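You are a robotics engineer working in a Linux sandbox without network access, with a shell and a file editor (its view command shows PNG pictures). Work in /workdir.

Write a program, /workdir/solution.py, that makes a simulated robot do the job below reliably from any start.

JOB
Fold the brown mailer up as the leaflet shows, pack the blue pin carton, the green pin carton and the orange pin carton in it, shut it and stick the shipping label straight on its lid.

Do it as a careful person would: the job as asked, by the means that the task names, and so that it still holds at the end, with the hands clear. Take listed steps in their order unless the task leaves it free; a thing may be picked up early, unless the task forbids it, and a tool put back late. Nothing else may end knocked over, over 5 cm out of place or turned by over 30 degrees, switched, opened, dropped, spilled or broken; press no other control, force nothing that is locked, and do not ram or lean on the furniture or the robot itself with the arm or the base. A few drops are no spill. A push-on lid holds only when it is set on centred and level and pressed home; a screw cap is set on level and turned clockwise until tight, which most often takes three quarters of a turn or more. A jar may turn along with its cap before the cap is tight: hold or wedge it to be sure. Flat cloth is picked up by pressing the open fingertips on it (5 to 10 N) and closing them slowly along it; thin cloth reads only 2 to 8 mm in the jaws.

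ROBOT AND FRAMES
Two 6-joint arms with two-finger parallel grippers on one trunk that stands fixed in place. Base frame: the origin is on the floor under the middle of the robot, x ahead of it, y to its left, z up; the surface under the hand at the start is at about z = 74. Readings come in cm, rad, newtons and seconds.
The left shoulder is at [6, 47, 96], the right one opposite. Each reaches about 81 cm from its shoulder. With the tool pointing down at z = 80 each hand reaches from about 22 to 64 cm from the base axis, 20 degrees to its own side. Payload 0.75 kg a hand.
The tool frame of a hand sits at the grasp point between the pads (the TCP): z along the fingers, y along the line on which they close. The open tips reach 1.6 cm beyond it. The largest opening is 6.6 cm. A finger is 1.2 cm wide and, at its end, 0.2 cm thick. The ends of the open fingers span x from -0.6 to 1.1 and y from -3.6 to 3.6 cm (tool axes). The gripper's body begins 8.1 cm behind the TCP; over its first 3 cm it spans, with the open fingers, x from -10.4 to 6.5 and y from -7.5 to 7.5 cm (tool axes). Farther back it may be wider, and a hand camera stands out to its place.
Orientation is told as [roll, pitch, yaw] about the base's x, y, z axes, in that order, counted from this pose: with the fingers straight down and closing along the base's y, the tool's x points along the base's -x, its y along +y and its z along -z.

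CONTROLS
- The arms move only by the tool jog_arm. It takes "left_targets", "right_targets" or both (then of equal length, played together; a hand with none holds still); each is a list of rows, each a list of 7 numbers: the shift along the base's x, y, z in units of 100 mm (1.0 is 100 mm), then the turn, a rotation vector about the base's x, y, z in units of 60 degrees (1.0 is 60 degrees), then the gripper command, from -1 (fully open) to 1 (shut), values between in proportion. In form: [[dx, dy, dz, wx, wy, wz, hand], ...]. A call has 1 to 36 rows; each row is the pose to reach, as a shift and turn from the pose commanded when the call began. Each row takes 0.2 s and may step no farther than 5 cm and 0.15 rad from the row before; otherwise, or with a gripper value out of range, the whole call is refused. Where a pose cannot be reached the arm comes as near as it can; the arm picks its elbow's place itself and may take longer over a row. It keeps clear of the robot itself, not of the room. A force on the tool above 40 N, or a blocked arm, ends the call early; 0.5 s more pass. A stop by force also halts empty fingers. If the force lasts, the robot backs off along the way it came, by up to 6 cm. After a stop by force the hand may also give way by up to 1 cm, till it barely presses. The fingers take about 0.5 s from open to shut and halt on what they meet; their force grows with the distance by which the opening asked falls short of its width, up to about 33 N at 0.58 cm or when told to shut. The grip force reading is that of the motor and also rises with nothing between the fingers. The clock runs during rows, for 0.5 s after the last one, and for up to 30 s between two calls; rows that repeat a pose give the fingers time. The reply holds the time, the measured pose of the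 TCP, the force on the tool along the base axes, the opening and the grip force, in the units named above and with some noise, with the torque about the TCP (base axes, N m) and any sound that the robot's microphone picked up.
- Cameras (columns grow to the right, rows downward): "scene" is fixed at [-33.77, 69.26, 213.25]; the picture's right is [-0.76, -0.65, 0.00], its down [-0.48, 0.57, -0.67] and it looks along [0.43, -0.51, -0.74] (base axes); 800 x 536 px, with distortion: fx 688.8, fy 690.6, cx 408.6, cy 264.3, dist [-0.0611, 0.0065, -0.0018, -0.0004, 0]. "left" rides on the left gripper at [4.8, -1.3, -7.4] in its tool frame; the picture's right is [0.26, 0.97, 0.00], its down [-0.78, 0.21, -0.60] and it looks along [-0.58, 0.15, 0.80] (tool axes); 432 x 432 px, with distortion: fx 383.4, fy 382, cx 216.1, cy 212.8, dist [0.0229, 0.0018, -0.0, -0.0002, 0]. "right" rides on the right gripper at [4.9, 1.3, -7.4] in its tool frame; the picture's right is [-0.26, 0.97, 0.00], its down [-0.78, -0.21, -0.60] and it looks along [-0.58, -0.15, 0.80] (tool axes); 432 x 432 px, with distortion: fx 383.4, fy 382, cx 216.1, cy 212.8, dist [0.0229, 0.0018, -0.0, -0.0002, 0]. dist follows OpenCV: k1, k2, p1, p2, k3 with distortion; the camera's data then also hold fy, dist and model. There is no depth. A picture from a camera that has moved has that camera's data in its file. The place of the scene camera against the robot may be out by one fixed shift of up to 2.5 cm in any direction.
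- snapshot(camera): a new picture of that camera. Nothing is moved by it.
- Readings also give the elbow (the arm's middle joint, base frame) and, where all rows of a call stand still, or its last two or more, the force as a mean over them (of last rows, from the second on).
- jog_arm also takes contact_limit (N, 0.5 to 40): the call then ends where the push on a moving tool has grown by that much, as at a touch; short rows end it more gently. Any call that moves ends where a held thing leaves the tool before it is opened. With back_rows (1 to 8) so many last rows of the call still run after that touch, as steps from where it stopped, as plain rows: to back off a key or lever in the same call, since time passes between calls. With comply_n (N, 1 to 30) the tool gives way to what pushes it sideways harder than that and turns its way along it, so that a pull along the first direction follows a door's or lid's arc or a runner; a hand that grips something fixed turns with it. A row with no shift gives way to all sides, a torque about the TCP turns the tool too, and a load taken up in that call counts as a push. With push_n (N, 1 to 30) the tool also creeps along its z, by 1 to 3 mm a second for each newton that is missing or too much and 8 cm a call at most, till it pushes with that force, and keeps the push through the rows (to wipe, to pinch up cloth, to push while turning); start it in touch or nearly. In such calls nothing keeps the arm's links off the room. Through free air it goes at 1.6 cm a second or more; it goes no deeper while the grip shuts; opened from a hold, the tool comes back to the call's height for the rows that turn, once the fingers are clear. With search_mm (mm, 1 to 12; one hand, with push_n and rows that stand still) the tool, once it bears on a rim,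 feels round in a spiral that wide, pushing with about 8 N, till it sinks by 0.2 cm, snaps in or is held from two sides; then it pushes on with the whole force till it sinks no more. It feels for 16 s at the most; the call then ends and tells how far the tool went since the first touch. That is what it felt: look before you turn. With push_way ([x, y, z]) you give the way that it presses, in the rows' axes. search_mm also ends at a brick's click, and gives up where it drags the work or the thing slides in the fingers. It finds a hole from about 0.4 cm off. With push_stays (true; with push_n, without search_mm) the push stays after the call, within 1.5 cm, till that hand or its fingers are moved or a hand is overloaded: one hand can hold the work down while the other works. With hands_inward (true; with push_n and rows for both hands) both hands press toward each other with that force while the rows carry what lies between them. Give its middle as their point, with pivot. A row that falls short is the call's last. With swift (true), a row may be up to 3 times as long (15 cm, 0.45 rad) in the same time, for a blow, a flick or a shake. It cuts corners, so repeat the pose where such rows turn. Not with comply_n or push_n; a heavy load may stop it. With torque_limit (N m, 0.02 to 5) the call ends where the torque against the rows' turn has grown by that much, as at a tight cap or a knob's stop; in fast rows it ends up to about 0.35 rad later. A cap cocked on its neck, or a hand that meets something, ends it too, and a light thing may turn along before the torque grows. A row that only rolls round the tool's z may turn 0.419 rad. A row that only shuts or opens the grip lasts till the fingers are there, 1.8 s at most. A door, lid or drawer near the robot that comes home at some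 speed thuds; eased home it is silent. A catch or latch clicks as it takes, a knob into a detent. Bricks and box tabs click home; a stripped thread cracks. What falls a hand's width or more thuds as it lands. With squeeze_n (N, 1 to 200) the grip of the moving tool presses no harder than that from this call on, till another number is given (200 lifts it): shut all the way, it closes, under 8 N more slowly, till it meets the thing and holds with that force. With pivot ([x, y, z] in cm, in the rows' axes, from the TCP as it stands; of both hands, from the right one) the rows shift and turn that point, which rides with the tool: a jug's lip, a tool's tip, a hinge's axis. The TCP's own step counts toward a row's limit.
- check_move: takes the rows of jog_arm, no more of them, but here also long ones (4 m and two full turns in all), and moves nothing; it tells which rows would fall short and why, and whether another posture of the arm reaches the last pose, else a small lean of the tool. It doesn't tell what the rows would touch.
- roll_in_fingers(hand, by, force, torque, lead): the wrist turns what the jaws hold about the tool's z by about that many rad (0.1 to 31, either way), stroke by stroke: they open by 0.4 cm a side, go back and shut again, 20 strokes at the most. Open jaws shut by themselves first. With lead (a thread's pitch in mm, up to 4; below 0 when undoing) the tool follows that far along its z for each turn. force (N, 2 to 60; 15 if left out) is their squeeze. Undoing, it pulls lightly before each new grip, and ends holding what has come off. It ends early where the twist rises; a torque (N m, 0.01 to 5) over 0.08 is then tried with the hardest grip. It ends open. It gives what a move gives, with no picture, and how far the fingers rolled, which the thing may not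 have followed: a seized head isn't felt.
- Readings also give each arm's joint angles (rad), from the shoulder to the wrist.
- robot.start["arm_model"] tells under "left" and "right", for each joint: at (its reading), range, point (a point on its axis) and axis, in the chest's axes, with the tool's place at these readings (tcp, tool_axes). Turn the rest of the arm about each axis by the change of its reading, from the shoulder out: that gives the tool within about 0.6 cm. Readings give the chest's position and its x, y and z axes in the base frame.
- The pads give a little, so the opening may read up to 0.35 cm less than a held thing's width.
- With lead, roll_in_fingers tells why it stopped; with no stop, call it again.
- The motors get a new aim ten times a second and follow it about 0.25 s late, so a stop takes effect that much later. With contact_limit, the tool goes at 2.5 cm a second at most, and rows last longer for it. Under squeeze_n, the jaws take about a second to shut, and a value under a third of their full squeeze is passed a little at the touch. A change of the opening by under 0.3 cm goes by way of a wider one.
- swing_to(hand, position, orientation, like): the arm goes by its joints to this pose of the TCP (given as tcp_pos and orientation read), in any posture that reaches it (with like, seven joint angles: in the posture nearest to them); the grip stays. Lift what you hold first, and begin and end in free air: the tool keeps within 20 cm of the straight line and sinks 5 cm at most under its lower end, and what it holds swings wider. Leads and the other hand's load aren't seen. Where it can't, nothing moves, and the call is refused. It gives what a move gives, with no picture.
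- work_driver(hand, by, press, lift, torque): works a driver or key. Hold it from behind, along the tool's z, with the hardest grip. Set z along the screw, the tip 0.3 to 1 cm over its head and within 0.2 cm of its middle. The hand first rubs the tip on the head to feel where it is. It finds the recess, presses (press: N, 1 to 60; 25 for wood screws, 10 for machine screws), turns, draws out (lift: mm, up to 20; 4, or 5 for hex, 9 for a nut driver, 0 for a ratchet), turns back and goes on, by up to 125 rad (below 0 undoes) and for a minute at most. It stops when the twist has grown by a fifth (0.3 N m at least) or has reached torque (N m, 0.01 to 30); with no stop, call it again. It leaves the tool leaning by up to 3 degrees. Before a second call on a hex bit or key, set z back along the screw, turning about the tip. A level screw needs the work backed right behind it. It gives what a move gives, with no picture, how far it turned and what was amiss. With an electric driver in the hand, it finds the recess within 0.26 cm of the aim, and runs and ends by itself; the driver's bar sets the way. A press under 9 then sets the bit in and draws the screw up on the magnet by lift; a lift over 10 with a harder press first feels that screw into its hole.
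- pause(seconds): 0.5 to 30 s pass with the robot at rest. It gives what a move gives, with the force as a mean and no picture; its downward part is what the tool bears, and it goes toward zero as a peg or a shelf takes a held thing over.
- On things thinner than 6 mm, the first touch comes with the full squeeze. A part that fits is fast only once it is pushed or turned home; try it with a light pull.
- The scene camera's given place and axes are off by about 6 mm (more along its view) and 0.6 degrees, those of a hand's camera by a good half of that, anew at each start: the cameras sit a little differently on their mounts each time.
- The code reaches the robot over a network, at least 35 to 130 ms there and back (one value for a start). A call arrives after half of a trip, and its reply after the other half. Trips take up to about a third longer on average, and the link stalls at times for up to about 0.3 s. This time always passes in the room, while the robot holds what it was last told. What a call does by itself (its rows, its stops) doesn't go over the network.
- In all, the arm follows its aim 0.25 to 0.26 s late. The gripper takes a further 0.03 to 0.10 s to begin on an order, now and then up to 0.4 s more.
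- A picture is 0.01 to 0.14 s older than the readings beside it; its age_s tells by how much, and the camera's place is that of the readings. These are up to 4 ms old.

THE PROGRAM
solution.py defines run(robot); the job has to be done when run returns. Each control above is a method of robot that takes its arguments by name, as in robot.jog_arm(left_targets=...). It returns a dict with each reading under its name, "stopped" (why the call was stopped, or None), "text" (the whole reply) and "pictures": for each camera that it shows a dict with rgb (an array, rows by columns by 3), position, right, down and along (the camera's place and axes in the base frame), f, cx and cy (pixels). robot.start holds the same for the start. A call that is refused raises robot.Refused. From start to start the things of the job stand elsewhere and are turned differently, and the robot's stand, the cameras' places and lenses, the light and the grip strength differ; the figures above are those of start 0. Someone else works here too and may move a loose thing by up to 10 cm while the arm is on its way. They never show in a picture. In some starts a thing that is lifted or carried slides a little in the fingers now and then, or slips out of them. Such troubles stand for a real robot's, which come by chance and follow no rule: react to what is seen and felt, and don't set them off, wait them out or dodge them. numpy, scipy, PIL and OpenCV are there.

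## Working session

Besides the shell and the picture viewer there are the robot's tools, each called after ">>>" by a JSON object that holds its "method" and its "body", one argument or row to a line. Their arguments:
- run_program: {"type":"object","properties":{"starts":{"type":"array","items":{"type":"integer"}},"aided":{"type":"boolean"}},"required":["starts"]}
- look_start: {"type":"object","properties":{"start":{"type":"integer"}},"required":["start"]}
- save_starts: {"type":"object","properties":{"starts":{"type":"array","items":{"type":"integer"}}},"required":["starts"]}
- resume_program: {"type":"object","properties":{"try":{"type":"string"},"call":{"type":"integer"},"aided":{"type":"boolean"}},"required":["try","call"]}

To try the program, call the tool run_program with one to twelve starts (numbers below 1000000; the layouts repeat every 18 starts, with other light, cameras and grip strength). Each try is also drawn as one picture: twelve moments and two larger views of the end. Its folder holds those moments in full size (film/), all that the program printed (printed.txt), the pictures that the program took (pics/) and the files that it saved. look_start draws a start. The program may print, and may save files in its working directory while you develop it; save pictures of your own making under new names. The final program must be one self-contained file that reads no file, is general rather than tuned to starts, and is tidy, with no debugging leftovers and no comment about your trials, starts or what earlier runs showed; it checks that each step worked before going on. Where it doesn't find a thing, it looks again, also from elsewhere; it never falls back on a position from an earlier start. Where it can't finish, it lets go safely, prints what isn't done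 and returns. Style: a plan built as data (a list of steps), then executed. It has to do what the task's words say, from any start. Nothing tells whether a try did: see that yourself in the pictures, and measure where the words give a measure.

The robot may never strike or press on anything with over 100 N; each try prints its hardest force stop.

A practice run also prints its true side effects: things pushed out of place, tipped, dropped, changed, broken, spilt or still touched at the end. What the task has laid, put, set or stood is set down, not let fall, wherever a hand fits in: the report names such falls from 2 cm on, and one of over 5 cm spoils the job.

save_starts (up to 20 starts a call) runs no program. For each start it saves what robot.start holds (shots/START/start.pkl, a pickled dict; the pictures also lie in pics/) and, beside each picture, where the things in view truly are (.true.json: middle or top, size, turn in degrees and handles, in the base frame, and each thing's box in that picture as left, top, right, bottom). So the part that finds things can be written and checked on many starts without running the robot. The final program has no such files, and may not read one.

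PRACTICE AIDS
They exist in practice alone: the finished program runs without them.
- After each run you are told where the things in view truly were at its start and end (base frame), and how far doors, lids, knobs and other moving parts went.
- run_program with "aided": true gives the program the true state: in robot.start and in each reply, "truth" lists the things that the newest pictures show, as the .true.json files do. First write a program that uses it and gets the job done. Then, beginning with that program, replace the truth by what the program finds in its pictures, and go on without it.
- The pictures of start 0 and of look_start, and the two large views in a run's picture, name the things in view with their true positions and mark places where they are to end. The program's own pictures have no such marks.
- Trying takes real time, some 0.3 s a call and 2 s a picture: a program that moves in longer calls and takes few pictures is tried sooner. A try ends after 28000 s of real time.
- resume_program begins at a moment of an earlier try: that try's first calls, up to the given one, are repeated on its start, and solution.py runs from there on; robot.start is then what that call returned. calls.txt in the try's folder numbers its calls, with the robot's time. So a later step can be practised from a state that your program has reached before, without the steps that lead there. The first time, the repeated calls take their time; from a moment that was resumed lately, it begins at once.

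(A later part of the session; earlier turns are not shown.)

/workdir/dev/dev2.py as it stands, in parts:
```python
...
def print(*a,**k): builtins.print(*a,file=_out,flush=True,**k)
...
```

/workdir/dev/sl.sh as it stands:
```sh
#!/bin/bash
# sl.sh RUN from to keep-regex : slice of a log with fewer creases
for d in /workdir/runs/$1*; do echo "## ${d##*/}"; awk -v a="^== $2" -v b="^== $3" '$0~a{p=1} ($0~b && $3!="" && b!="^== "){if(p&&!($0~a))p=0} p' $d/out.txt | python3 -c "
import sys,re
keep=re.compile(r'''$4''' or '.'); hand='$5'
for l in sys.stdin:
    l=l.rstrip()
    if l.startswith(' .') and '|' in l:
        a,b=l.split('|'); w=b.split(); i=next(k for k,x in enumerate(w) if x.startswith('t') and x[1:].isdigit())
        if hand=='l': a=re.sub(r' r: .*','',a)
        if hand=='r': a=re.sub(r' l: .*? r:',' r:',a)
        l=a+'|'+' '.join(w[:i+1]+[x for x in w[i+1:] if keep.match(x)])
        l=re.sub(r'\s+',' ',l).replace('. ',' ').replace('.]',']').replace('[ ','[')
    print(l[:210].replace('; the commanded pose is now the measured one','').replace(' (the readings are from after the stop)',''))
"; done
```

```bash
cd /workdir/dev; ./sl.sh 086_start1 square_walls_left "" 'Li|Lo|Lt|Lfe|Lbe|front|back' l | awk '/^##/{n++} n<2' | head -48 | cut -c1-160; ./sl.sh 086_start0 square_walls_left pack_carton 'Li|Lo|Lt|Lfe|Lbe|front|back' l | grep -E '^==|LOOK|bear_on|click' | cut -c1-160 | head -30
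```

```text
## 086_start1
== square_walls_left call 241 t 387.8
 .[242] square_walls:552 l: e[0.2 -0.1 -0.1] F[3 -3 1] w4.05|[41.8 -1.6] y2 t0 front=84 back=90 Lo~83 Li=23 Lfe~88 Lbe~87
LOOK 19 [244] l ok=True flaw=0.008 m=129 sh=0.94 e[ 0.21 -0.12] y-0.6 back=90-0 front=84-0 Rbe=90-7 Rfe=90-4 Ri=100-5 Rt=79-7
== roll_side_left call 244 t 391.2
 .[245] roll_side:590 l: e[-0.1 -0 -0 ] F[4 -2 -2] w1.0|[41.8 -1.6] y2 t0 front=84 back=90 Lo~83 Li=23 Lfe~88 Lbe~87
 .[246] roll_side:591 l: e[0 0.2 -0.4] F[-0 2 -2] w6.59|[41.8 -1.6] y2 t0 front=84 back~90 Lo=90 Lt=4 Li=28 Lfe=90 Lbe=90
 .[247] roll_side:593 l: e[0.2 -0 0 ] F[-2 2 2] w5.7|[41.8 -1.6] y2 t0 front=84 back~90 Lo=90 Lt=11 Li=55 Lfe=90 Lbe=90
 .[248] roll_side:593 l: e[0.1 0 0.1] F[-3 4 3] w5.37|[41.8 -1.6] y2 t0 front=84 back~90 Lo=90 Lt=13 Li=82 Lfe=90 Lbe=90
 .[249] roll_side:593 l: e[-0 -0 0] F[-3 4 2] w3.7|[41.8 -1.6] y2 t0 front=84 back~90 Lo=90 Lt=10 Li=120 Lfe=90 Lbe=90
 .[250] roll_side:593 l: e[-0.4 -0.2 0 ] F[-5 6 3] w2.08|[41.8 -1.7] y2 t0 front=84 back~90 Lo=90 Lt=18 Li=136 Lfe=90 Lbe=90
 .[251] roll_side:595 l: e[-1.1 -0.3 -0.7] F[-5 3 1] w1.51|[41.9 -1.7] y1 t0 front=84 back~90 Lo=90 Lt=32 Li=132 Lfe=90 Lbe=90
 .[252] roll_side:596 l: e[-1.3 -0.1 -1.5] F[-3 0 20] w0.84|[41.9 -1.7] y1 t0 front=85 back~90 Lo=90 Lt=59 Li=120 Lfe=90 Lbe=90
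 .[253] roll_side:599 l: e[-0.5 -0.6 -0.3] F[4 -7 -4] w2.48|[41.9 -1.7] y1 t0 front=85 back~90 Lo=90 Lt=44 Li=126 Lfe=90 Lbe=90
== flatten_top_left call 253 t 409.3
 .[254] flatten_top:629 l: e[-0.5 -0.4 -0 ] F[-1 4 1] w4.78|[41.9 -1.7] y1 t0 front=85 back~90 Lo=90 Lt=29 Li=76 Lfe=90 Lbe=90
 .[255] flatten_top:630 l: e[-0.6 -0.4 -0.3] F[-1 2 14] w4.91|[41.9 -1.7] y1 t0 front=85 back~90 Lo=90 Lt=35 Li=76 Lfe=90 Lbe=90
 .[256] flatten_top:632 l: e[-0.2 -0.1 -0.1] F[3 0 9] w4.91|[41.9 -1.7] y1 t0 front=85 back~90 Lo=90 Lt=47 Li=76 Lfe=90 Lbe=90
 .[257] flatten_top:632 l: e[-0.1 -0.2 -0.5] F[7 2 17] w5.1|[41.9 -1.7] y1 t0 front=85 back~90 Lo=90 Lt=89 Li=75 Lfe=90 Lbe=90
 .[258] flatten_top:632 l: e[0 -0 -0.1] F[0 8 26] w5.05|[41.9 -1.7] y1 t0 front=85 back~90 Lo=90 Lt=90 Li=74 Lfe=90 Lbe=90
 .[259] flatten_top:632 l: e[0 -0 -0] F[-2 8 28] w5.02|[41.9 -1.7] y1 t0 front=85 back~90 Lo=90 Lt=90 Li=74 Lfe=90 Lbe=90
 .[260] flatten_top:632 l: e[0 -0.1 0.1] F[5 -1 7] w4.94|[41.9 -1.7] y1 t0 front=85 back~90 Lo=90 Lt=86 Li=73 Lfe=90 Lbe=90
 .[261] flatten_top:633 l: e[-0.3 -0.4 -0.2] F[-0 2 -2] w4.81|[41.9 -1.7] y1 t0 front=85 back~90 Lo=90 Lt=50 Li=73 Lfe=90 Lbe=90
 .[262] flatten_top:634 l: e[0 -0.2 0 ] F[2 1 0] w4.86|[41.9 -1.7] y1 t0 front=85 back~90 Lo=90 Lt=50 Li=73 Lfe=90 Lbe=90
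== lock_side_left call 262 t 424.9
 .[263] lock_side:640 l: e[-0.6 -0.6 0 ] F[-4 2 1] w2.19|[42.2 -2.1] y0 t0 front=85 back~90 Lo=90 Lt=63 Li=110 Lfe=90 Lbe=90
 .[264] lock_side:642 l: e[-0.8 -0.4 0 ] F[-8 5 3] w0.86|[42.1 -2 ] y0 t0 front=85 back~90 Lo=90 Lt=65 Li=115 Lfe=90 Lbe=90
 .[265] bear_on:610 l: e[-0.6 -0.3 -0.3] F[1 -2 23] w0.92|[42.1 -2 ] y0 t0 front=85 back~90 Lo=90 Lt=68 Li=112 Lfe=90 Lbe=90
 .[266] bear_on:610 l: e[-0.1 -0 -0.2] F[2 0 25] w0.86|[42.1 -2 ] y0 t0 front=85 back~90 Lo=90 Lt=69 Li=111 Lfe=90 Lbe=90
 .[267] bear_on:610 l: e[0 0 -0.2] F[6 -6 21] w0.95|[42.1 -2 ] y0 t0 front=85 back~90 Lo=90 Lt=70 Li=110 Lfe=90 Lbe=90
 .[268] bear_on:610 l: e[-0.2 -0.1 -0.6] F[2 -2 24] w0.84|[42.1 -2 ] y0 t0 front=85 back~90 Lo=90 Lt=72 Li=108 Lfe=90 Lbe=90
 .[269] bear_on:610 l: e[-0 0.1 -0.3] F[7 -6 21] w0.92|[42.1 -2 ] y0 t0 front=85 back~90 Lo=90 Lt=73 Li=107 Lfe=90 Lbe=90
 .[270] bear_on:610 l: e[-0.1 -0.2 -0.6] F[4 -3 22] w0.84|[42.1 -2 ] y0 t0 front=85 back~90 Lo=90 Lt=75 Li=105 Lfe=90 Lbe=90
 .[271] bear_on:610 l: e[-0.1 0.2 -0.6] F[8 -8 22] w1.0|[42.1 -2 ] y0 t0 front=85 back~90 Lo=90 Lt=77 Li=103 Lfe=90 Lbe=90
 .[272] lock_side:645 l: e[-0.1 -0 -0.4] F[-0 2 -1] w3.0|[42.1 -1.9] y1 t0 front=85 back~90 Lo=90 Lt=77 Li=102 Lfe=90 Lbe~90
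lock side: the left wall has not clicked home
 .[273] recover:890 l: e[0.1 -0.1 0.1] F[0 1 -0] w5.51|[42.1 -1.9] y1 t0 front=85 back~90 Lo=90 Lt=77 Li=102 Lfe=90 Lbe~90
 .[274] recover:891 l: e[-0.1 -0.1 -0.4] F[-0 -0 -2] w5.51|[42.1 -1.9] y1 t0 front=85 back=90 Lo~90 Lt~77 Li~102 Lfe~90 Lbe~90
== square_walls_left+ call 274 t 443.8
 .[275] square_walls:552 l: e[0 -0.1 -0.2] F[2 -4 2] w5.51|[42.1 -1.9] y1 t0 front=85 back=90 Lo~90 Lt~77 Li~102 Lfe=90 Lbe~90
LOOK 20 [277] l ok=True flaw=0.019 m=54 sh=0.59 e[ 0.08 -0.27] y-0.7 back=90-0 front=85+1 Lt=77-45 Rbe=90-7 Rfe=90-4 Ri=100-5 Rt=79-7
   OVERRIDE left top
== roll_side_left+ call 277 t 447.2
 .[278] roll_side:590 l: e[-0 -0 -0.1] F[4 -2 -2] w6.35|[42.1 -1.9] y1 t0 front=85 back=90 Lo=90 Lt=77 Li~102 Lfe~90 Lbe~90
 .[279] roll_side:591 l: e[-0.1 0 -0.1] F[-2 1 2] w6.35|[42.1 -1.9] y1 t0 front=85 back~90 Lo=90 Lt=77 Li=103 Lfe=90 Lbe=90
 .[280] roll_side:593 l: e[-0.1 -0 -0.2] F[-2 2 1] w5.78|[42.1 -2 ] y1 t0 front=85 back~90 Lo=90 Lt=76 Li=103 Lfe=90 Lbe=91
 .[281] roll_side:593 l: e[-0.2 0.1 -0.1] F[-3 5 1] w5.37|[42.1 -2 ] y1 t0 front=85 back~90 Lo=90 Lt=74 Li=105 Lfe=90 Lbe=90
 .[282] roll_side:593 l: e[-0 0.1 -0.1] F[-2 4 2] w3.75|[42.1 -2 ] y0 t0 front=85 back~90 Lo=90 Lt=72 Li=107 Lfe=90 Lbe=90
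== square_walls_left call 222 t 365.6
LOOK 17 [225] l ok=True flaw=0.003 m=109 sh=0.81 e[ 0.49 -0.05] y-0.8 back=90-0 front=87-0 Rbe=90-6 Ri=100-4 Rt=79-4
== roll_side_left call 225 t 368.9
== flatten_top_left call 234 t 386.2
== lock_side_left call 243 t 401.6
 .[246] bear_on:610 l: e[-0.4 -0.3 -0.1] F[1 -2 23] w0.92|[41.6 -1.8] y0 t0 front=87 back~90 Lo=90 Lt=68 Li=112 Lfe=90 Lbe=90
 .[247] bear_on:610 l: e[-0.1 -0 -0.4] F[1 -1 22] w0.88|[41.6 -1.8] y0 t0 front=87 back~90 Lo=90 Lt=69 Li=111 Lfe=90 Lbe=90
 .[248] bear_on:610 l: e[0 0 -0.2] F[5 -5 22] w0.94|[41.6 -1.8] y0 t0 front=87 back~90 Lo=90 Lt=71 Li=110 Lfe=90 Lbe=90
 .[249] bear_on:610 l: e[-0.2 -0.1 -0.7] F[3 -3 22] w0.88|[41.6 -1.8] y0 t0 front=87 back~90 Lo=90 Lt=72 Li=108 Lfe=90 Lbe=90
 .[250] bear_on:610 l: e[-0 0.1 -0.3] F[6 -8 21] w0.92|[41.6 -1.8] y0 t0 front=87 back~90 Lo=90 Lt=74 Li=107 Lfe=90 Lbe=90
 .[251] bear_on:610 l: e[-0.2 -0.2 -0.6] F[3 -4 22] w0.86|[41.6 -1.7] y0 t0 front=87 back~90 Lo=90 Lt=75 Li=105 Lfe=90 Lbe=90
 .[252] bear_on:610 l: e[-0 0.2 -0.5] F[7 -9 20] w1.03|[41.6 -1.7] y0 t0 front=87 back~90 Lo=90 Lt=78 Li=102 Lfe=90 Lbe=90
lock side: the left wall has not clicked home
== square_walls_left+ call 255 t 421.1
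LOOK 18 [258] l ok=True flaw=0.015 m=53 sh=0.65 e[ 0.33 -0.29] y-0.1 back=90-1 front=87+2 Rbe=90-6 Ri=100-5 Rt=79-10
LOOK 19 [261] l ok=True flaw=0.015 m=67 sh=0.64 e[ 0.36 -0.29] y0.3 back=90-1 front=85+2 Lt=76-53 Rbe=90-6 Ri=100-5
== roll_side_left+ call 261 t 426.7
== flatten_top_left+ call 270 t 443.0
== lock_side_left+ call 279 t 458.1
 .[282] bear_on:610 l: e[-0.2 -0.2 0 ] F[-1 -1 22] w0.94|[41.7 -2.1] y0 t0 front=84 back~90 Lo=90 Lt=70 Li=110 Lfe=90 Lbe=90
 .[283] bear_on:610 l: e[-0.1 -0 -0.5] F[1 -1 22] w0.9|[41.7 -2.1] y0 t0 front=84 back~90 Lo=90 Lt=77 Li=103 Lfe=90 Lbe=90
 .[284] bear_on:610 l: e[0 0.1 -0.3] F[6 -5 22] w0.94|[41.7 -2.1] y0 t0 front=84 back~90 Lo=90 Lt=79 Li=102 Lfe=90 Lbe=90
   ! 285 ['heard: click, click']
 .[285] bear_on:610 l: e[-0.2 -0.1 -0.7] F[4 -4 22] w0.88|[41.7 -2.1] y0 t0 front=84 back~90 Lo=90 Lt=80 Li=100 Lfe=90 Lbe=90
LOOK 20 [288] l ok=True flaw=0.000 m=67 sh=0.80 e[ 0.34 -0.11] y-0.3 back=90-1 front=84-1 Rbe=90-6 Ri=100-6
== shift_tray_37.5_2.5_0 call 288 t 472.6
== release_wall2 call 289 t 474.9
```

```bash
cd /workdir/dev; for d in /workdir/runs/086_*; do python3 - $d <<'EOF'
import sys,re
o=''
for l in open(sys.argv[1]+'/out.txt'):
    if l.startswith('=='):
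        s=l.split()[1]
        if s.startswith('lock_side'): o+='\n   '+s[10:]+': '; h=s[10].upper(); first=True
    elif 'bear_on' in l:
        g=lambda k:re.search(rf' {k}[=~](\d+)',l).group(1)
        if first: o+=f"f{g('front')} b{g('back')} | "; first=False
        m=re.search(rf'{h.lower()}: e\[(.*?)\] F\[(.*?)\]',l); o+=g(h+'t')+'/'+m.group(2).split()[2].rstrip('.')+' '
    elif 'click' in l and '!' in l: o+='CLICK'+str(l.count('click'))+' '
print(sys.argv[1][-11:],o)
EOF
done; ./sl.sh 086_start13 flatten_top_left shift_tray 'Li|Lo|Lt|front|back' l | cut -c1-130
```

```text
/086_start0 
   right: f84 b90 | 72/24 73/23 74/22 76/22 77/21 79/23 CLICK2 80/20 
   left: f87 b90 | 68/23 69/22 71/22 72/22 74/21 75/22 78/20 
   left+: f84 b90 | 70/22 77/22 79/22 CLICK2 80/22 
/086_start1 
   right: f84 b90 | 75/22 77/23 78/22 80/23 CLICK2 80/21 
   left: f85 b90 | 68/23 69/25 70/21 72/24 73/21 75/22 77/22 CLICK2 
   left+: f84 b90 | 89/23 89/24 89/20 89/23 89/22 89/23 89/20 
   left++: f84 b90 | 88/21 88/24 88/21 88/23 88/21 89/23 89/21 
   left+++: f84 b90 | 88/22 88/24 88/21 88/23 88/21 88/24 89/20 
086_start10 
   right: f83 b90 | 67/26 70/24 71/23 77/27 80/26 CLICK2 80/26 
   left: f86 b89 | 68/23 73/26 78/24 CLICK2 80/27 
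086_start13 
   right: f84 b90 | 69/25 73/25 CLICK2 81/25 
   left: f86 b89 | 73/28 77/25 CLICK2 81/22 
086_start14 
   right: f86 b89 | 72/25 CLICK2 80/25 
   left: f86 b89 | 72/26 77/24 CLICK2 80/21 
086_start16 
   right: f84 b90 | 75/26 CLICK2 80/27 
   left: f86 b89 | 71/20 76/26 CLICK2 81/25 
/086_start5 
/086_start7 
   right: f87 b92 | 60/27 61/24 61/24 62/27 62/24 63/25 64/27 
   right+: f87 b81 | 61/26 62/25 64/26 65/28 66/26 68/28 69/25 
   right++: CLICK2 f86 b82 | 80/28 
   left: CLICK2 f85 b83 | 81/27 
## 086_start13
== flatten_top_left call 209 t 373.6
 .[210] flatten_top:629 l: e[-0.5 -0.4 0 ] F[-1 3 1] w4.81|[41.7 -1.9] y1 t0 front=86 back~89 Lo=90 Lt=30 Li=77
 .[211] flatten_top:630 l: e[-0.6 -0.4 -0.3] F[-0 3 12] w4.94|[41.7 -1.9] y1 t0 front=86 back~89 Lo=90 Lt=35 Li=77
 .[212] flatten_top:632 l: e[-0.1 -0.1 -0.1] F[4 -1 8] w4.9|[41.7 -1.9] y1 t0 front=86 back~89 Lo=90 Lt=47 Li=77
 .[213] flatten_top:632 l: e[-0 -0.2 -0.4] F[7 -0 16] w5.03|[41.7 -1.9] y1 t0 front=86 back~89 Lo=90 Lt=83 Li=77
 .[214] flatten_top:632 l: e[-0 0 -0.1] F[1 6 24] w5.01|[41.7 -1.9] y1 t0 front=86 back~89 Lo=90 Lt=90 Li=75
 .[215] flatten_top:632 l: e[0 0.1 -0.1] F[-0 5 26] w5.03|[41.7 -1.9] y1 t0 front=86 back~89 Lo=89 Lt=92 Li=72
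 .[216] flatten_top:632 l: e[0.1 -0.1 0.2] F[6 -1 7] w4.95|[41.7 -1.9] y1 t0 front=86 back~89 Lo=90 Lt=82 Li=72
 .[217] flatten_top:633 l: e[-0.3 -0.4 -0.1] F[0 2 -2] w4.83|[41.7 -1.9] y1 t0 front=86 back~89 Lo=90 Lt=50 Li=72
 .[218] flatten_top:634 l: e[-0 -0.2 0.2] F[3 0 -1] w4.84|[41.7 -1.9] y1 t0 front=86 back~89 Lo=90 Lt=50 Li=72
== lock_side_left call 218 t 390.3
 .[219] lock_side:640 l: e[-0.4 -0.4 0.2] F[-4 1 0] w2.15|[41.9 -2.1] y0 t0 front=86 back~89 Lo=90 Lt=62 Li=112
 .[220] lock_side:642 l: e[-0.5 -0.3 0.2] F[-6 2 4] w0.87|[41.9 -2.1] y0 t0 front=86 back~89 Lo=90 Lt=64 Li=116
 .[221] bear_on:610 l: e[-0.4 -0.3 0.1] F[-3 1 28] w0.94|[41.9 -2.1] y0 t0 front=86 back~89 Lo=90 Lt=73 Li=108
 .[222] bear_on:610 l: e[-0.1 -0 -0.1] F[1 1 25] w0.89|[41.9 -2.1] y0 t0 front=86 back~89 Lo=90 Lt=77 Li=104
   ! 223 ['heard: click, click']
 .[223] bear_on:610 l: e[0.1 0 -0.1] F[5 -5 22] w0.96|[41.9 -2.1] y0 t0 front=86 back~89 Lo=90 Lt=81 Li=99
 .[224] lock_side:645 l: e[0.1 0.1 -0.3] F[0 0 -1] w2.95|[41.9 -2 ] y0 t0 front=86 back~89 Lo=90 Lt=80 Li=99
LOOK 18 [226] l ok=True flaw=0.002 m=98 sh=0.72 e[0.16 0.36] y-0.3 back=89+0 front=86-1 Rbe=90-7 Ri=100-4 Ro=90-4
```

```bash
cd /workdir/dev; ./sl.sh 086_start7 square_walls_right shift_tray_38 'Ri|Ro|Rt|front|back|Rbe' r | grep -v -E 'roll_side:59[0-3]|recover|bear_on|:633|:630|:634' | cut -c1-130; for d in /workdir/runs/086_*; do awk '/^==/{s=$2} /^LOOK/{match($0,/back=[-0-9+]*/); b=substr($0,RSTART,RLENGTH); if (s~/crease|take_front|square_walls_right/) printf "%s:%s  ", s, b} /crease_back:/{if(match($0,/back=1[0-9][0-9]/)){b=substr($0,RSTART+5,3); match($0,/F\[[^]]*\]/); printf "%s%s ", b, substr($0,RSTART+1,RLENGTH-1)}} END{print ""}' $d/out.txt | sed 's/back=//g; s/  */ /g'; done
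```

```text
## 086_start7
== square_walls_right call 130 t 213.7
 .[131] square_walls:548 r: e[-0.1 -0.3 -0.1] F[-6 -0 2] w0.0 |[42.1 1.9] y0 t0 front=83 back=75 Ro~81 Ri~24 Rbe~87
 .[132] square_walls:549 r: e[0.4 -0.2 -0.2] F[5 1 -2] w0.0 |[42.1 1.9] y0 t0 front=83 back=92 Ro~81 Ri~24 Rbe~87
LOOK 9 [134] r ok=True flaw=0.010 m=164 sh=0.92 e[0.46 0.19] y0.2 back=92+0 front=83-0
 .[135] square_walls:556 l: e[-0.2 0.1 -0.1] F[-3 2 23] w0.27 |[42.1 1.9] y0 t0 front=85 back=92 Ro~81 Ri=24 Rbe~87
LOOK 10 [137] r ok=True flaw=0.011 m=166 sh=0.91 e[0.48 0.21] y0.3 back=92+0 front=85-0
== roll_side_right call 137 t 225.8
 .[144] roll_side:595 r: e[-1.3 0.5 -0.6] F[-6 -3 2] w1.47 |[42.2 2.3] y1 t0 front=87 back~92 Ro=90 Rt=40 Ri=126 Rbe=90
 .[145] roll_side:596 r: e[-1.5 0.3 -0.5] F[-10 -6 28] w0.86 |[42.3 2.3] y1 t0 front=87 back~92 Ro=90 Rt=56 Ri=122 Rbe=90
 .[146] roll_side:599 r: e[-0.8 0.8 -0.3] F[3 9 -4] w2.54 |[42.3 2.3] y2 t0 front=87 back~92 Ro=90 Rt=47 Ri=123 Rbe=90
== flatten_top_right call 146 t 243.3
 .[147] flatten_top:629 r: e[-0.5 0.5 0.1] F[1 -3 1] w4.83 |[42.1 2.2] y0 t0 front=88 back~92 Ro=90 Rt=27 Ri=71 Rbe=90
 .[149] flatten_top:632 r: e[-0.2 0.1 -0.1] F[3 -1 8] w4.94 |[42.1 2.2] y0 t0 front=88 back~92 Ro=90 Rt=44 Ri=71 Rbe=90
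 .[150] flatten_top:632 r: e[0 0.1 -0.1] F[3 -5 23] w5.04 |[42.1 2.2] y0 t0 front=88 back~92 Ro=90 Rt=52 Ri=71 Rbe=91
 .[151] flatten_top:632 r: e[0 -0 -0.1] F[-2 -9 26] w5.08 |[42.1 2.2] y0 t0 front=88 back~92 Ro=90 Rt=56 Ri=71 Rbe=91
 .[152] flatten_top:632 r: e[-0 -0.1 -0.2] F[2 -4 24] w5.17 |[42.1 2.2] y0 t0 front=88 back~92 Ro=89 Rt=68 Ri=71 Rbe=90
 .[153] flatten_top:632 r: e[0.1 0.1 0.2] F[6 2 7] w4.98 |[42.1 2.2] y0 t0 front=88 back~92 Ro=90 Rt=53 Ri=70 Rbe=90
== lock_side_right call 155 t 259.9
 .[156] lock_side:640 r: e[-0.7 0.6 -0 ] F[-5 0 -0] w2.16 |[42.5 2.6] y3 t0 front=87 back~92 Ro=90 Rt=52 Ri=121 Rbe=90
 .[157] lock_side:642 r: e[-0.8 0.4 -0.1] F[-6 -3 3] w0.86 |[42.5 2.4] y2 t0 front=87 back~92 Ro=90 Rt=57 Ri=122 Rbe=90
 .[165] lock_side:645 r: e[-0 0 -0.4] F[-1 -1 -3] w3.0 |[42.4 2.4] y2 t0 front=87 back~92 Ro=52 Rt=35 Ri=72 Rbe=84
lock side: the right wall has not clicked home
== square_walls_right+ call 167 t 279.1
 .[168] square_walls:552 r: e[0.4 0.1 0.2] F[3 4 1] w5.5 |[42.4 2.4] y2 t0 front=87 back=81 Ro~52 Rt~35 Ri~72 Rbe~84
LOOK 11 [170] r ok=True flaw=0.006 m=105 sh=0.81 e[0.39 0.07] y-0.3 back=81+0 front=87+0 Rt=35-6 Rw=4-4
== roll_side_right+ call 170 t 282.5
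 .[177] roll_side:595 r: e[-0.9 0.1 -0.8] F[-5 -4 2] w1.03 |[42.5 2.4] y2 t0 front=86 back~81 Ro=90 Rt=56 Ri=122 Rbe=90
 .[178] roll_side:596 r: e[-1.2 0 -0.7] F[-9 -6 28] w0.82 |[42.5 2.4] y2 t0 front=86 back~81 Ro=90 Rt=61 Ri=119 Rbe=90
 .[179] roll_side:599 r: e[-0.5 0.6 -0.2] F[2 7 -3] w2.48 |[42.5 2.4] y2 t0 front=86 back~81 Ro=90 Rt=53 Ri=118 Rbe=90
== flatten_top_right+ call 179 t 299.7
 .[180] flatten_top:629 r: e[-0.2 0.3 -0 ] F[1 -2 -0] w4.79 |[42.2 2.3] y1 t0 front=87 back~81 Ro=90 Rt=35 Ri=71 Rbe=90
 .[182] flatten_top:632 r: e[-0.1 0.1 -0.1] F[2 -2 11] w4.87 |[42.2 2.3] y1 t0 front=87 back~81 Ro=90 Rt=62 Ri=71 Rbe=90
 .[183] flatten_top:632 r: e[-0 0 -0.1] F[1 -9 24] w4.96 |[42.2 2.3] y1 t0 front=87 back~81 Ro=90 Rt=67 Ri=71 Rbe=90
 .[184] flatten_top:632 r: e[0 -0.1 -0.1] F[-2 -10 28] w5.02 |[42.2 2.3] y1 t0 front=87 back~81 Ro=90 Rt=69 Ri=71 Rbe=90
 .[185] flatten_top:632 r: e[-0 0 -0.1] F[-2 -7 28] w5.04 |[42.2 2.3] y1 t0 front=87 back~81 Ro=90 Rt=71 Ri=71 Rbe=90
 .[186] flatten_top:632 r: e[0.1 0.1 0.1] F[5 1 7] w4.91 |[42.2 2.3] y1 t0 front=87 back~81 Ro=90 Rt=66 Ri=71 Rbe=90
== lock_side_right+ call 188 t 315.5
 .[189] lock_side:640 r: e[-0.5 0.6 0 ] F[-5 -2 0] w2.12 |[42.6 2.7] y3 t0 front=87 back~81 Ro=90 Rt=53 Ri=117 Rbe=90
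 .[190] lock_side:642 r: e[-0.5 0.3 -0.1] F[-7 -5 3] w0.84 |[42.6 2.6] y3 t0 front=87 back~81 Ro=90 Rt=58 Ri=121 Rbe=90
 .[198] lock_side:645 r: e[0 -0.1 -0.2] F[-1 -0 -2] w3.0 |[42.4 2.5] y2 t0 front=87 back~82 Ro=52 Rt=37 Ri=72 Rbe=84
lock side: the right wall has not clicked home
== square_walls_right++ call 200 t 334.6
 .[201] square_walls:552 r: e[0.5 0 0 ] F[3 4 0] w5.5 |[42.4 2.5] y2 t0 front=87 back=82 Ro~52 Rt~37 Ri~72 Rbe~84
LOOK 12 [203] r ok=True flaw=0.005 m=112 sh=0.81 e[0.43 0.18] y-0.2 back=82-1 front=87+0 Ri=72+5 Rt=37-7 Rw=5-4
== roll_side_right++ call 203 t 338.1
 .[210] roll_side:595 r: e[-1 0 -0.7] F[-5 -6 3] w1.03 |[42.5 2.6] y3 t0 front=86 back~82 Ro=90 Rt=58 Ri=120 Rbe=90
 .[211] roll_side:596 r: e[-1.2 -0 -0.7] F[-8 -5 29] w0.82 |[42.5 2.6] y3 t0 front=86 back~82 Ro=90 Rt=63 Ri=117 Rbe=90
 .[212] roll_side:599 r: e[-0.4 0.5 -0.2] F[3 7 -2] w2.48 |[42.6 2.7] y3 t0 front=86 back~82 Ro=90 Rt=55 Ri=117 Rbe=90
== flatten_top_right++ call 212 t 355.8
 .[213] flatten_top:629 r: e[-0.2 0.2 -0 ] F[2 -3 -1] w4.83 |[42.2 2.4] y1 t0 front=87 back~82 Ro=90 Rt=39 Ri=71 Rbe=90
 .[215] flatten_top:632 r: e[-0.1 0.1 -0.1] F[4 -1 11] w4.94 |[42.2 2.4] y1 t0 front=87 back~82 Ro=90 Rt=68 Ri=71 Rbe=90
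 .[216] flatten_top:632 r: e[-0 -0 -0.1] F[2 -8 23] w5.02 |[42.2 2.4] y1 t0 front=87 back~82 Ro=90 Rt=74 Ri=71 Rbe=90
 .[217] flatten_top:632 r: e[0 0 -0.1] F[-3 -10 27] w5.04 |[42.2 2.4] y1 t0 front=87 back~82 Ro=90 Rt=78 Ri=71 Rbe=90
 .[218] flatten_top:632 r: e[-0 -0 -0.1] F[-2 -6 27] w5.08 |[42.2 2.4] y1 t0 front=87 back~82 Ro=90 Rt=81 Ri=71 Rbe=90
 .[219] flatten_top:632 r: e[0.1 0.1 0.1] F[4 0 7] w4.94 |[42.2 2.4] y1 t0 front=87 back~82 Ro=90 Rt=78 Ri=71 Rbe=90
== lock_side_right++ call 221 t 371.7
 .[222] lock_side:640 r: e[-0.7 0.5 -0 ] F[-4 -2 1] w2.14 |[42.7 2.9] y3 t0 front=87 back~82 Ro=90 Rt=60 Ri=111 Rbe=90
 .[223] lock_side:642 r: e[-0.7 0.2 -0.1] F[-7 -6 4] w0.86 |[42.7 2.8] y3 t0 front=87 back~82 Ro=90 Rt=62 Ri=117 Rbe=90
   ! 224 ['heard: click, click']
 .[225] lock_side:645 r: e[0.1 -0.3 -0.2] F[0 -0 -2] w2.94 |[42.6 2.8] y3 t0 front=86 back~82 Ro=90 Rt=79 Ri=100 Rbe=90
LOOK 13 [227] r ok=True flaw=0.005 m=138 sh=0.82 e[0.33 0.11] y0.0 back=83+0 front=86-0 Rw=5-4
118[-1. 4. 3.] 141[ 6. -0. 19.] 145[ 8. -4. 21.] 147[ 7. -1. 23.] 148[ 7. -1. 25.] crease_back: take_front:77-0 square_walls_right:92+1 
119[-1. 4. 2.] 142[ 7. -0. 19.] 145[ 8. -1. 24.] 147[ 7. 0. 21.] 149[12. -5. 25.] crease_back: take_front:78-0 square_walls_right:92+0 
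116[-1. 3. 2.] 142[ 6. -0. 21.] 144[ 6. 2. 22.] 146[ 8. 2. 23.] 148[ 6. 2. 26.] crease_back: take_front:77-0 square_walls_right:91-0 
118[-2. 2. 1.] 141[ 6. 1. 19.] 145[ 9. -0. 23.] 147[10. -5. 18.] 149[12. -3. 21.] crease_back: take_front:78+0 square_walls_right:91-0 
117[-0. 2. 1.] 142[ 6. 2. 21.] 144[ 5. 2. 23.] 146[ 4. 2. 24.] 148[ 8. 0. 23.] crease_back: take_front:76-0 square_walls_right:91-0 
120[-2. 3. 2.] 142[ 7. 2. 22.] 145[ 8. 1. 25.] 147[ 8. 0. 22.] 148[10. -2. 24.] crease_back: take_front:76+0 square_walls_right:91+0 

121[-2. 3. 2.] 142[ 8. -0. 20.] 145[ 8. 1. 21.] 148[ 8. -3. 25.] 150[ 8. -0. 24.] crease_back: take_front:79+8 square_walls_right:92+0 square_walls_right:92+0 square_walls_right+:81+0 square_walls_right++:82-1 
```

```bash
cd /workdir/dev; ./sl.sh 086_start0 start_wings shut_lid+ 'lid|tuck|Lw|Rw' | cut -c1-165 | head -30;  ./sl.sh 086_start13 fold_wings "" 'lid|tuck|Lw|Rw' | cut -c1-165
```

```text
## 086_start0
== start_wings call 335 t 558.1
 .[336] start_wings:707 l: e[-0.4 0.1 -0.4] F[-3 2 0] w5.0 r: e[-0.2 0 -0 ] F[-3 -2 -1] w5.0 |[38.7 2.3] y-4 t0 lid~2 tuck~57
 .[337] start_wings:708 l: e[0.1 0 -0.1] F[-5 4 3] w0.2 r: e[-0 0 -0] F[-2 -2 -0] w0.18 |[38.8 2.3] y-4 t0 lid~2 tuck~57 Lw=-2
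 .[338] start_wings:710 l: e[-0 0.1 -0.1] F[0 1 -2] w0.18 r: e[0.1 -0.1 0 ] F[-1 -2 0] w0.18 |[38.7 2.3] y-4 t0 lid~2 tuck~57 Lw=59 Rw=59
 .[339] start_wings:711 l: e[0.1 -0.1 -0.1] F[3 -3 -0] w4.52 r: e[0.1 0 -0.1] F[3 2 -1] w4.48 |[38.6 2.4] y-4 t0 lid~2 tuck~57 Lw=27 Rw=27
LOOK 26 [342] lr ok=True flaw=0.021 m=365 sh=0.87 e[ 0.5  -0.26] y-0.4 Lt=81-6 Rt=81-7
== fold_wings call 342 t 569.5
 .[343] fold_wings:731 l: e[0.2 -0 0.1] F[-3 0 0] w0.4 r: e[0.1 -0.2 -0 ] F[-4 -1 1] w0.41 |[38.6 2.4] y-4 t0 lid~2 tuck~57 Lw=27 Rw=27
 .[344] fold_wings:732 l: e[0.3 0.3 -0.2] F[5 -0 -2] w2.65 r: e[0.2 -0.3 -0.2] F[1 -1 -1] w2.61 |[38.1 2.9] y-3 t0 lid=15 tuck=56 Lw=27 Rw=27
 .[345] fold_wings:733 l: e[0.2 0.2 -0.2] F[3 -0 -2] w0.76 r: e[0 -0.1 -0.3] F[3 1 -2] w0.74 |[38.1 2.9] y-3 t0 lid=9 tuck=55 Lw=27 Rw=27
 .[346] fold_wings:734 l: e[0.3 -0.1 0.1] F[-3 0 2] w3.58 r: e[0.3 -0.1 0.2] F[-2 -1 1] w3.56 |[37.8 2.9] y-3 t0 lid=16 tuck=55 Lw=26 Rw=26
 .[347] fold_wings:735 l: e[1.5 0.7 1.2] F[6 3 6] w3.42 r: e[1.3 -0.5 1.3] F[3 -3 5] w3.4 |[33.7 3.1] y-4 t0 lid=24 tuck~55 Lw=24 Rw=23
 .[348] fold_wings:736 l: e[0.2 0.2 -0.1] F[-0 1 -1] w1.53 r: e[-0 -0.1 -0.2] F[0 1 -3] w1.57 |[32 3] y-4 t0 lid~24 tuck~55 Lw=25 Rw=24
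LOOK 27 [351] lr ok=False flaw=1.021 m=55 sh=0.10 e[ 8.43 -0.44] y3.2 Lfe=90-7 Li=92+6 Lt=87-11 Lw=25+65 Rfe=90-6 Ri=92+5 Rt=87-12 Rw=24+71
   OVERRIDE pose
fold wings: the left wing crease stands at 25 degrees
 .[352] recover:890 l: e[0 -0.1 0 ] F[-0 -1 0] w6.61 r: e[0.1 0 0 ] F[1 -0 0] w6.55 |[32 3] y-4 t0 lid~24 tuck~55 Lw=25 Rw=24
 .[353] recover:891 l: e[-0 -0.1 -0 ] F[-1 0 -3] w6.61 r: e[-0.1 -0.2 -0 ] F[0 0 -2] w6.55 |[32 3] y-4 t0 lid=5 tuck=54 Lw=25 Rw=24
== fold_wings+ call 353 t 592.4
LOOK 28 [356] lr ok=True flaw=0.048 m=445 sh=0.90 e[ 0.52 -0.15] y-0.2 Lt=87-6 Rt=87-6
 .[357] fold_wings:731 l: e[0 0 -0] F[-3 0 1] w0.4 r: e[-0 -0.1 -0.2] F[-0 1 0] w0.41 |[32 3] y-4 t0 lid~5 tuck~54 Lw=25 Rw=24
 .[358] fold_wings:732 l: e[-0 -0.1 -0 ] F[4 -1 -3] w2.61 r: e[0.3 -0.1 0 ] F[-0 -3 -2] w2.59 |[30.4 5.9] y2 t0 lid=13 tuck=54 Lw=27 Rw=44
 .[359] fold_wings:733 l: e[0.3 0.2 0.1] F[2 0 -2] w0.65 r: e[0.1 0 -0.1] F[4 2 -2] w0.65 |[30.4 5.9] y2 t0 lid=8 tuck=54 Lw=43 Rw=36
 .[360] fold_wings:734 l: e[0.2 0 -0 ] F[-2 1 2] w3.56 r: e[0.3 -0.2 -0.1] F[-2 -1 1] w3.55 |[30.4 5.9] y2 t0 lid=14 tuck=54 Lw=27 Rw=38
 .[361] fold_wings:735 l: e[0.9 0.2 0.4] F[4 -0 3] w3.46 r: e[0.2 -0.2 -0.2] F[1 -0 1] w3.44 |[25.4 6.3] y8 t0 lid=13 tuck~54 Lw=27 Rw=55
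 .[362] fold_wings:736 l: e[0.1 0.1 -0.2] F[-1 -0 -3] w1.53 r: e[0 -0.1 -0.3] F[0 -0 -3] w1.49 |[25.4 6.3] y8 t0 tuck~54 Lw=27 Rw=27
LOOK 29 [365] lr ok=False flaw=1.123 m=44 sh=0.07 e[ 8.18 -0.69] y-11.7 Lt=87-6 Lw=27+69 lid=1+12 Rt=87-7 Rw=27+66
   OVERRIDE pose
fold wings: the left wing crease stands at 27 degrees
## 086_start13
== fold_wings call 281 t 506.7
 .[282] fold_wings:731 l: e[0.1 0.1 -0 ] F[-5 1 1] w0.26 r: e[0.1 -0 0.1] F[-5 -1 -0] w0.29 |[38.9 1.6] y1 t0 tuck~58 Lw=28 Rw=28
 .[283] fold_wings:732 l: e[0.8 1.1 -0.1] F[2 2 -2] w2.66 r: e[0.6 -0.6 -0.1] F[2 -3 -1] w2.59 |[39 1.6] y1 t0 lid=-2 tuck=57 Lw=130 Rw=137
 .[284] fold_wings:733 l: e[0.3 0.2 -0.2] F[4 -1 -2] w0.68 r: e[0.3 0 -0.2] F[4 1 -0] w0.73 |[38.8 1.6] y1 t0 tuck=57 Lw=172 Rw=172
 .[285] fold_wings:734 l: e[0.1 0.1 0 ] F[-3 2 1] w3.58 r: e[0.2 0.1 0.2] F[-4 -2 1] w3.55 |[38.8 1.6] y1 t0 tuck=57 Lw=111 Rw=121
 .[286] fold_wings:735 l: e[0.3 0.2 0.1] F[4 -0 -1] w3.51 r: e[0.5 -0.1 0.3] F[2 0 -2] w3.83 |[38.8 1.6] y1 t0 tuck~57 Lw=109 Rw=117
 .[287] fold_wings:736 l: e[-0.1 -0 -0.1] F[-0 -0 -2] w1.51 r: e[0.2 0 -0.2] F[0 0 -2] w1.53 |[38.8 1.6] y1 t0 tuck~57 Lw=93 Rw=94
LOOK 25 [290] lr ok=False flaw=0.076 m=315 sh=0.92 e[ 0.19 -0.06] y-0.9 Lfe=90-7 Lt=82-5 Rfe=90-6 Rt=82-8
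   OVERRIDE pose
== shut_lid call 290 t 527.5
 .[291] shut_lid:760 l: e[-0.1 -0.1 -0.1] F[-4 1 -1] w6.6 r: e[0 0.1 0.1] F[-1 1 -2] w6.6 |[38.8 1.6] y1 t0 lid=22 tuck=56 Lw=93 Rw=94
 .[292] shut_lid:761 l: e[-0.7 -0.6 0.5] F[-4 3 4] w3.76 |[38.8 1.6] y1 t0 lid=41 tuck=114 Lw=93 Rw=94
 .[293] shut_lid:762 l: e[-0.4 -0.6 0.4] F[-2 -0 6] w3.81 |[38.8 1.6] y1 t0 lid=56 tuck=118 Lw=93 Rw=94
 .[294] shut_lid:763 l: e[0.1 -0.4 0.7] F[-2 3 5] w3.76 |[38.8 1.6] y1 t0 lid=60 tuck=101 Lw=93 Rw=94
 .[295] shut_lid:764 l: e[-0 0.4 -0.6] F[1 -0 16] w0.94 |[38.8 1.6] y1 t0 lid=91 tuck=88 Lw=93 Rw=94
 .[296] shut_lid:765 l: e[-0 0 -0.3] F[-0 -2 -2] w0.99 |[38.8 1.6] y1 t0 lid=91 tuck=88 Lw=93 Rw~94
LOOK 26 [299] lr ok=True flaw=0.000 m=324 sh=0.90 e[0.12 0.07] y-0.7 lid=91-9
   OVERRIDE lid
== take_label call 299 t 551.9
BLOCK 15 label (array([ 32.4 , -36.38]), 30) ([32.5, -36.3, 81.5], 30.0, 0)
 .[302] take_label:785 r: e[-0.1 0 -0 ] F[-2 -0 1] w2.97 |[38.8 1.6] y1 t0 lid=91 tuck=88 Lw=93 Rw~94
 .[303] take_label:787 r: e[-0.1 0.1 0.5] F[1 -4 8] w0.01 |[38.8 1.6] y1 t0 lid=91 tuck=88 Lw=93 Rw~94
 .[304] take_label:788 r: e[-0.1 0.1 0.1] F[2 -0 -2] w0.0 |[38.8 1.6] y1 t0 lid=91 tuck=88 Lw=93 Rw~94
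== lay_label call 304 t 563.1
 .[305] lay_label:810 r: e[-0.3 0 0.1] F[-3 -2 1] w0.0 |[38.8 1.6] y1 t0 lid=91 tuck=88 Lw=93 Rw~94
 .[307] lay_label:812 r: e[0.2 0.2 -0 ] F[1 1 2] w0.0 |[38.8 1.6] y1 t0 lid=91 tuck=88 Lw=93 Rw~94
LOOK 27 [309] l ok=True flaw=0.001 m=102 sh=0.68 e[0.18 0.04] y-0.6 back=91+1 front=83+1
BLOCK 16 label (array([39.33,  1.9 ]), 0) ([39.2, 1.7, 82.2], 0.0, 4)
 .[310] touch_down:105 l: e[0.2 -0 0.1] F[-3 2 1] w3.99 |[38.8 1.6] y1 t0 lid=91 tuck=88 Lw=93 Rw~94
 .[311] touch_down:106 l: e[0 0.1 0.2] F[0 -0 2] w3.99 |[38.8 1.6] y1 t0 lid=91 tuck=88 Lw=93 Rw~94
 .[313] touch_down:109 l: e[-0.1 -0.1 -0 ] F[-2 1 2] w3.99 |[38.8 1.6] y1 t0 lid=91 tuck=88 Lw=93 Rw~94
 .[314] touch_down:109 l: e[-0.1 -0.1 0.1] F[0 -1 2] w3.99 |[38.8 1.6] y1 t0 lid=91 tuck=88 Lw=93 Rw~94
 .[315] touch_down:109 l: e[-0.1 -0.1 0.3] F[-5 4 6] w4.0 |[38.8 1.6] y1 t0 lid=91 tuck=88 Lw=93 Rw~94
 .[316] press:118 l: e[-0.1 -0.1 -0 ] F[1 -1 13] w3.98 |[38.8 1.6] y1 t0 lid=91 tuck=88 Lw=93 Rw~94
 .[317] lay_label:820 l: e[-0.1 -0.1 -0 ] F[-1 -1 8] w3.98 r: e[0.2 0.2 -0.1] F[2 3 -2] w1.19 |[38.8 1.5] y1 t0 lid=91 tuck=88 Lw=93 Rw~94
 .[318] lay_label:821 l: e[-0.1 -0.1 -0 ] F[-1 0 9] w3.98 r: e[0.3 0.2 0 ] F[1 3 -2] w1.2 |[38.8 1.5] y1 t0 lid=91 tuck=88 Lw=93 Rw~94
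 .[319] lay_label:822 l: e[-0.1 -0.1 -0 ] F[-2 1 8] w3.98 r: e[0 0.3 0.1] F[4 3 0] w1.2 |[38.8 1.5] y1 t0 lid=91 tuck=88 Lw=93 Rw~94
 .[320] lift_off:122 l: e[-0 -0.1 -0.4] F[-0 -1 -1] w3.99 |[38.8 1.5] y1 t0 lid=91 tuck=88 Lw=93 Rw~94
== stick_label call 320 t 588.9
 .[321] stick_label:832 l: e[0 0 0.1] F[-2 4 0] w2.19 |[38.8 1.5] y1 t0 lid=91 tuck=88 Lw=93 Rw~94
 .[323] stick_label:834 l: e[0 0.1 -0.2] F[-1 0 -2] w2.19 |[38.8 1.5] y1 t0 lid=91 tuck=88 Lw=93 Rw~94
 .[325] stick_label:834 l: e[-0.1 0 -0.1] F[-1 2 -1] w5.98 |[38.8 1.5] y1 t0 lid=91 tuck=88 Lw=93 Rw~94
 .[326] lift_off:122 l: e[-0.1 0.1 -0.5] F[-4 5 -1] w5.98 |[38.8 1.5] y1 t0 lid=91 tuck=88 Lw=93 Rw~94
LOOK 28 [328] l ok=True flaw=0.001 m=115 sh=0.67 e[0.2  0.04] y-0.3 front=83+0
BLOCK 17 label (array([39.3 ,  1.91]), -1) ([39.1, 1.6, 81.4], 1.0, 2)
== end call 328 t 620.1
 .[329] stand_clear:895 l: e[0 -0 0.2] F[3 -2 1] w6.39 r: e[0 0.1 0 ] F[2 1 0] w6.6 |[38.8 1.5] y1 t0 lid~91 tuck~88 Lw=93 Rw~94
```

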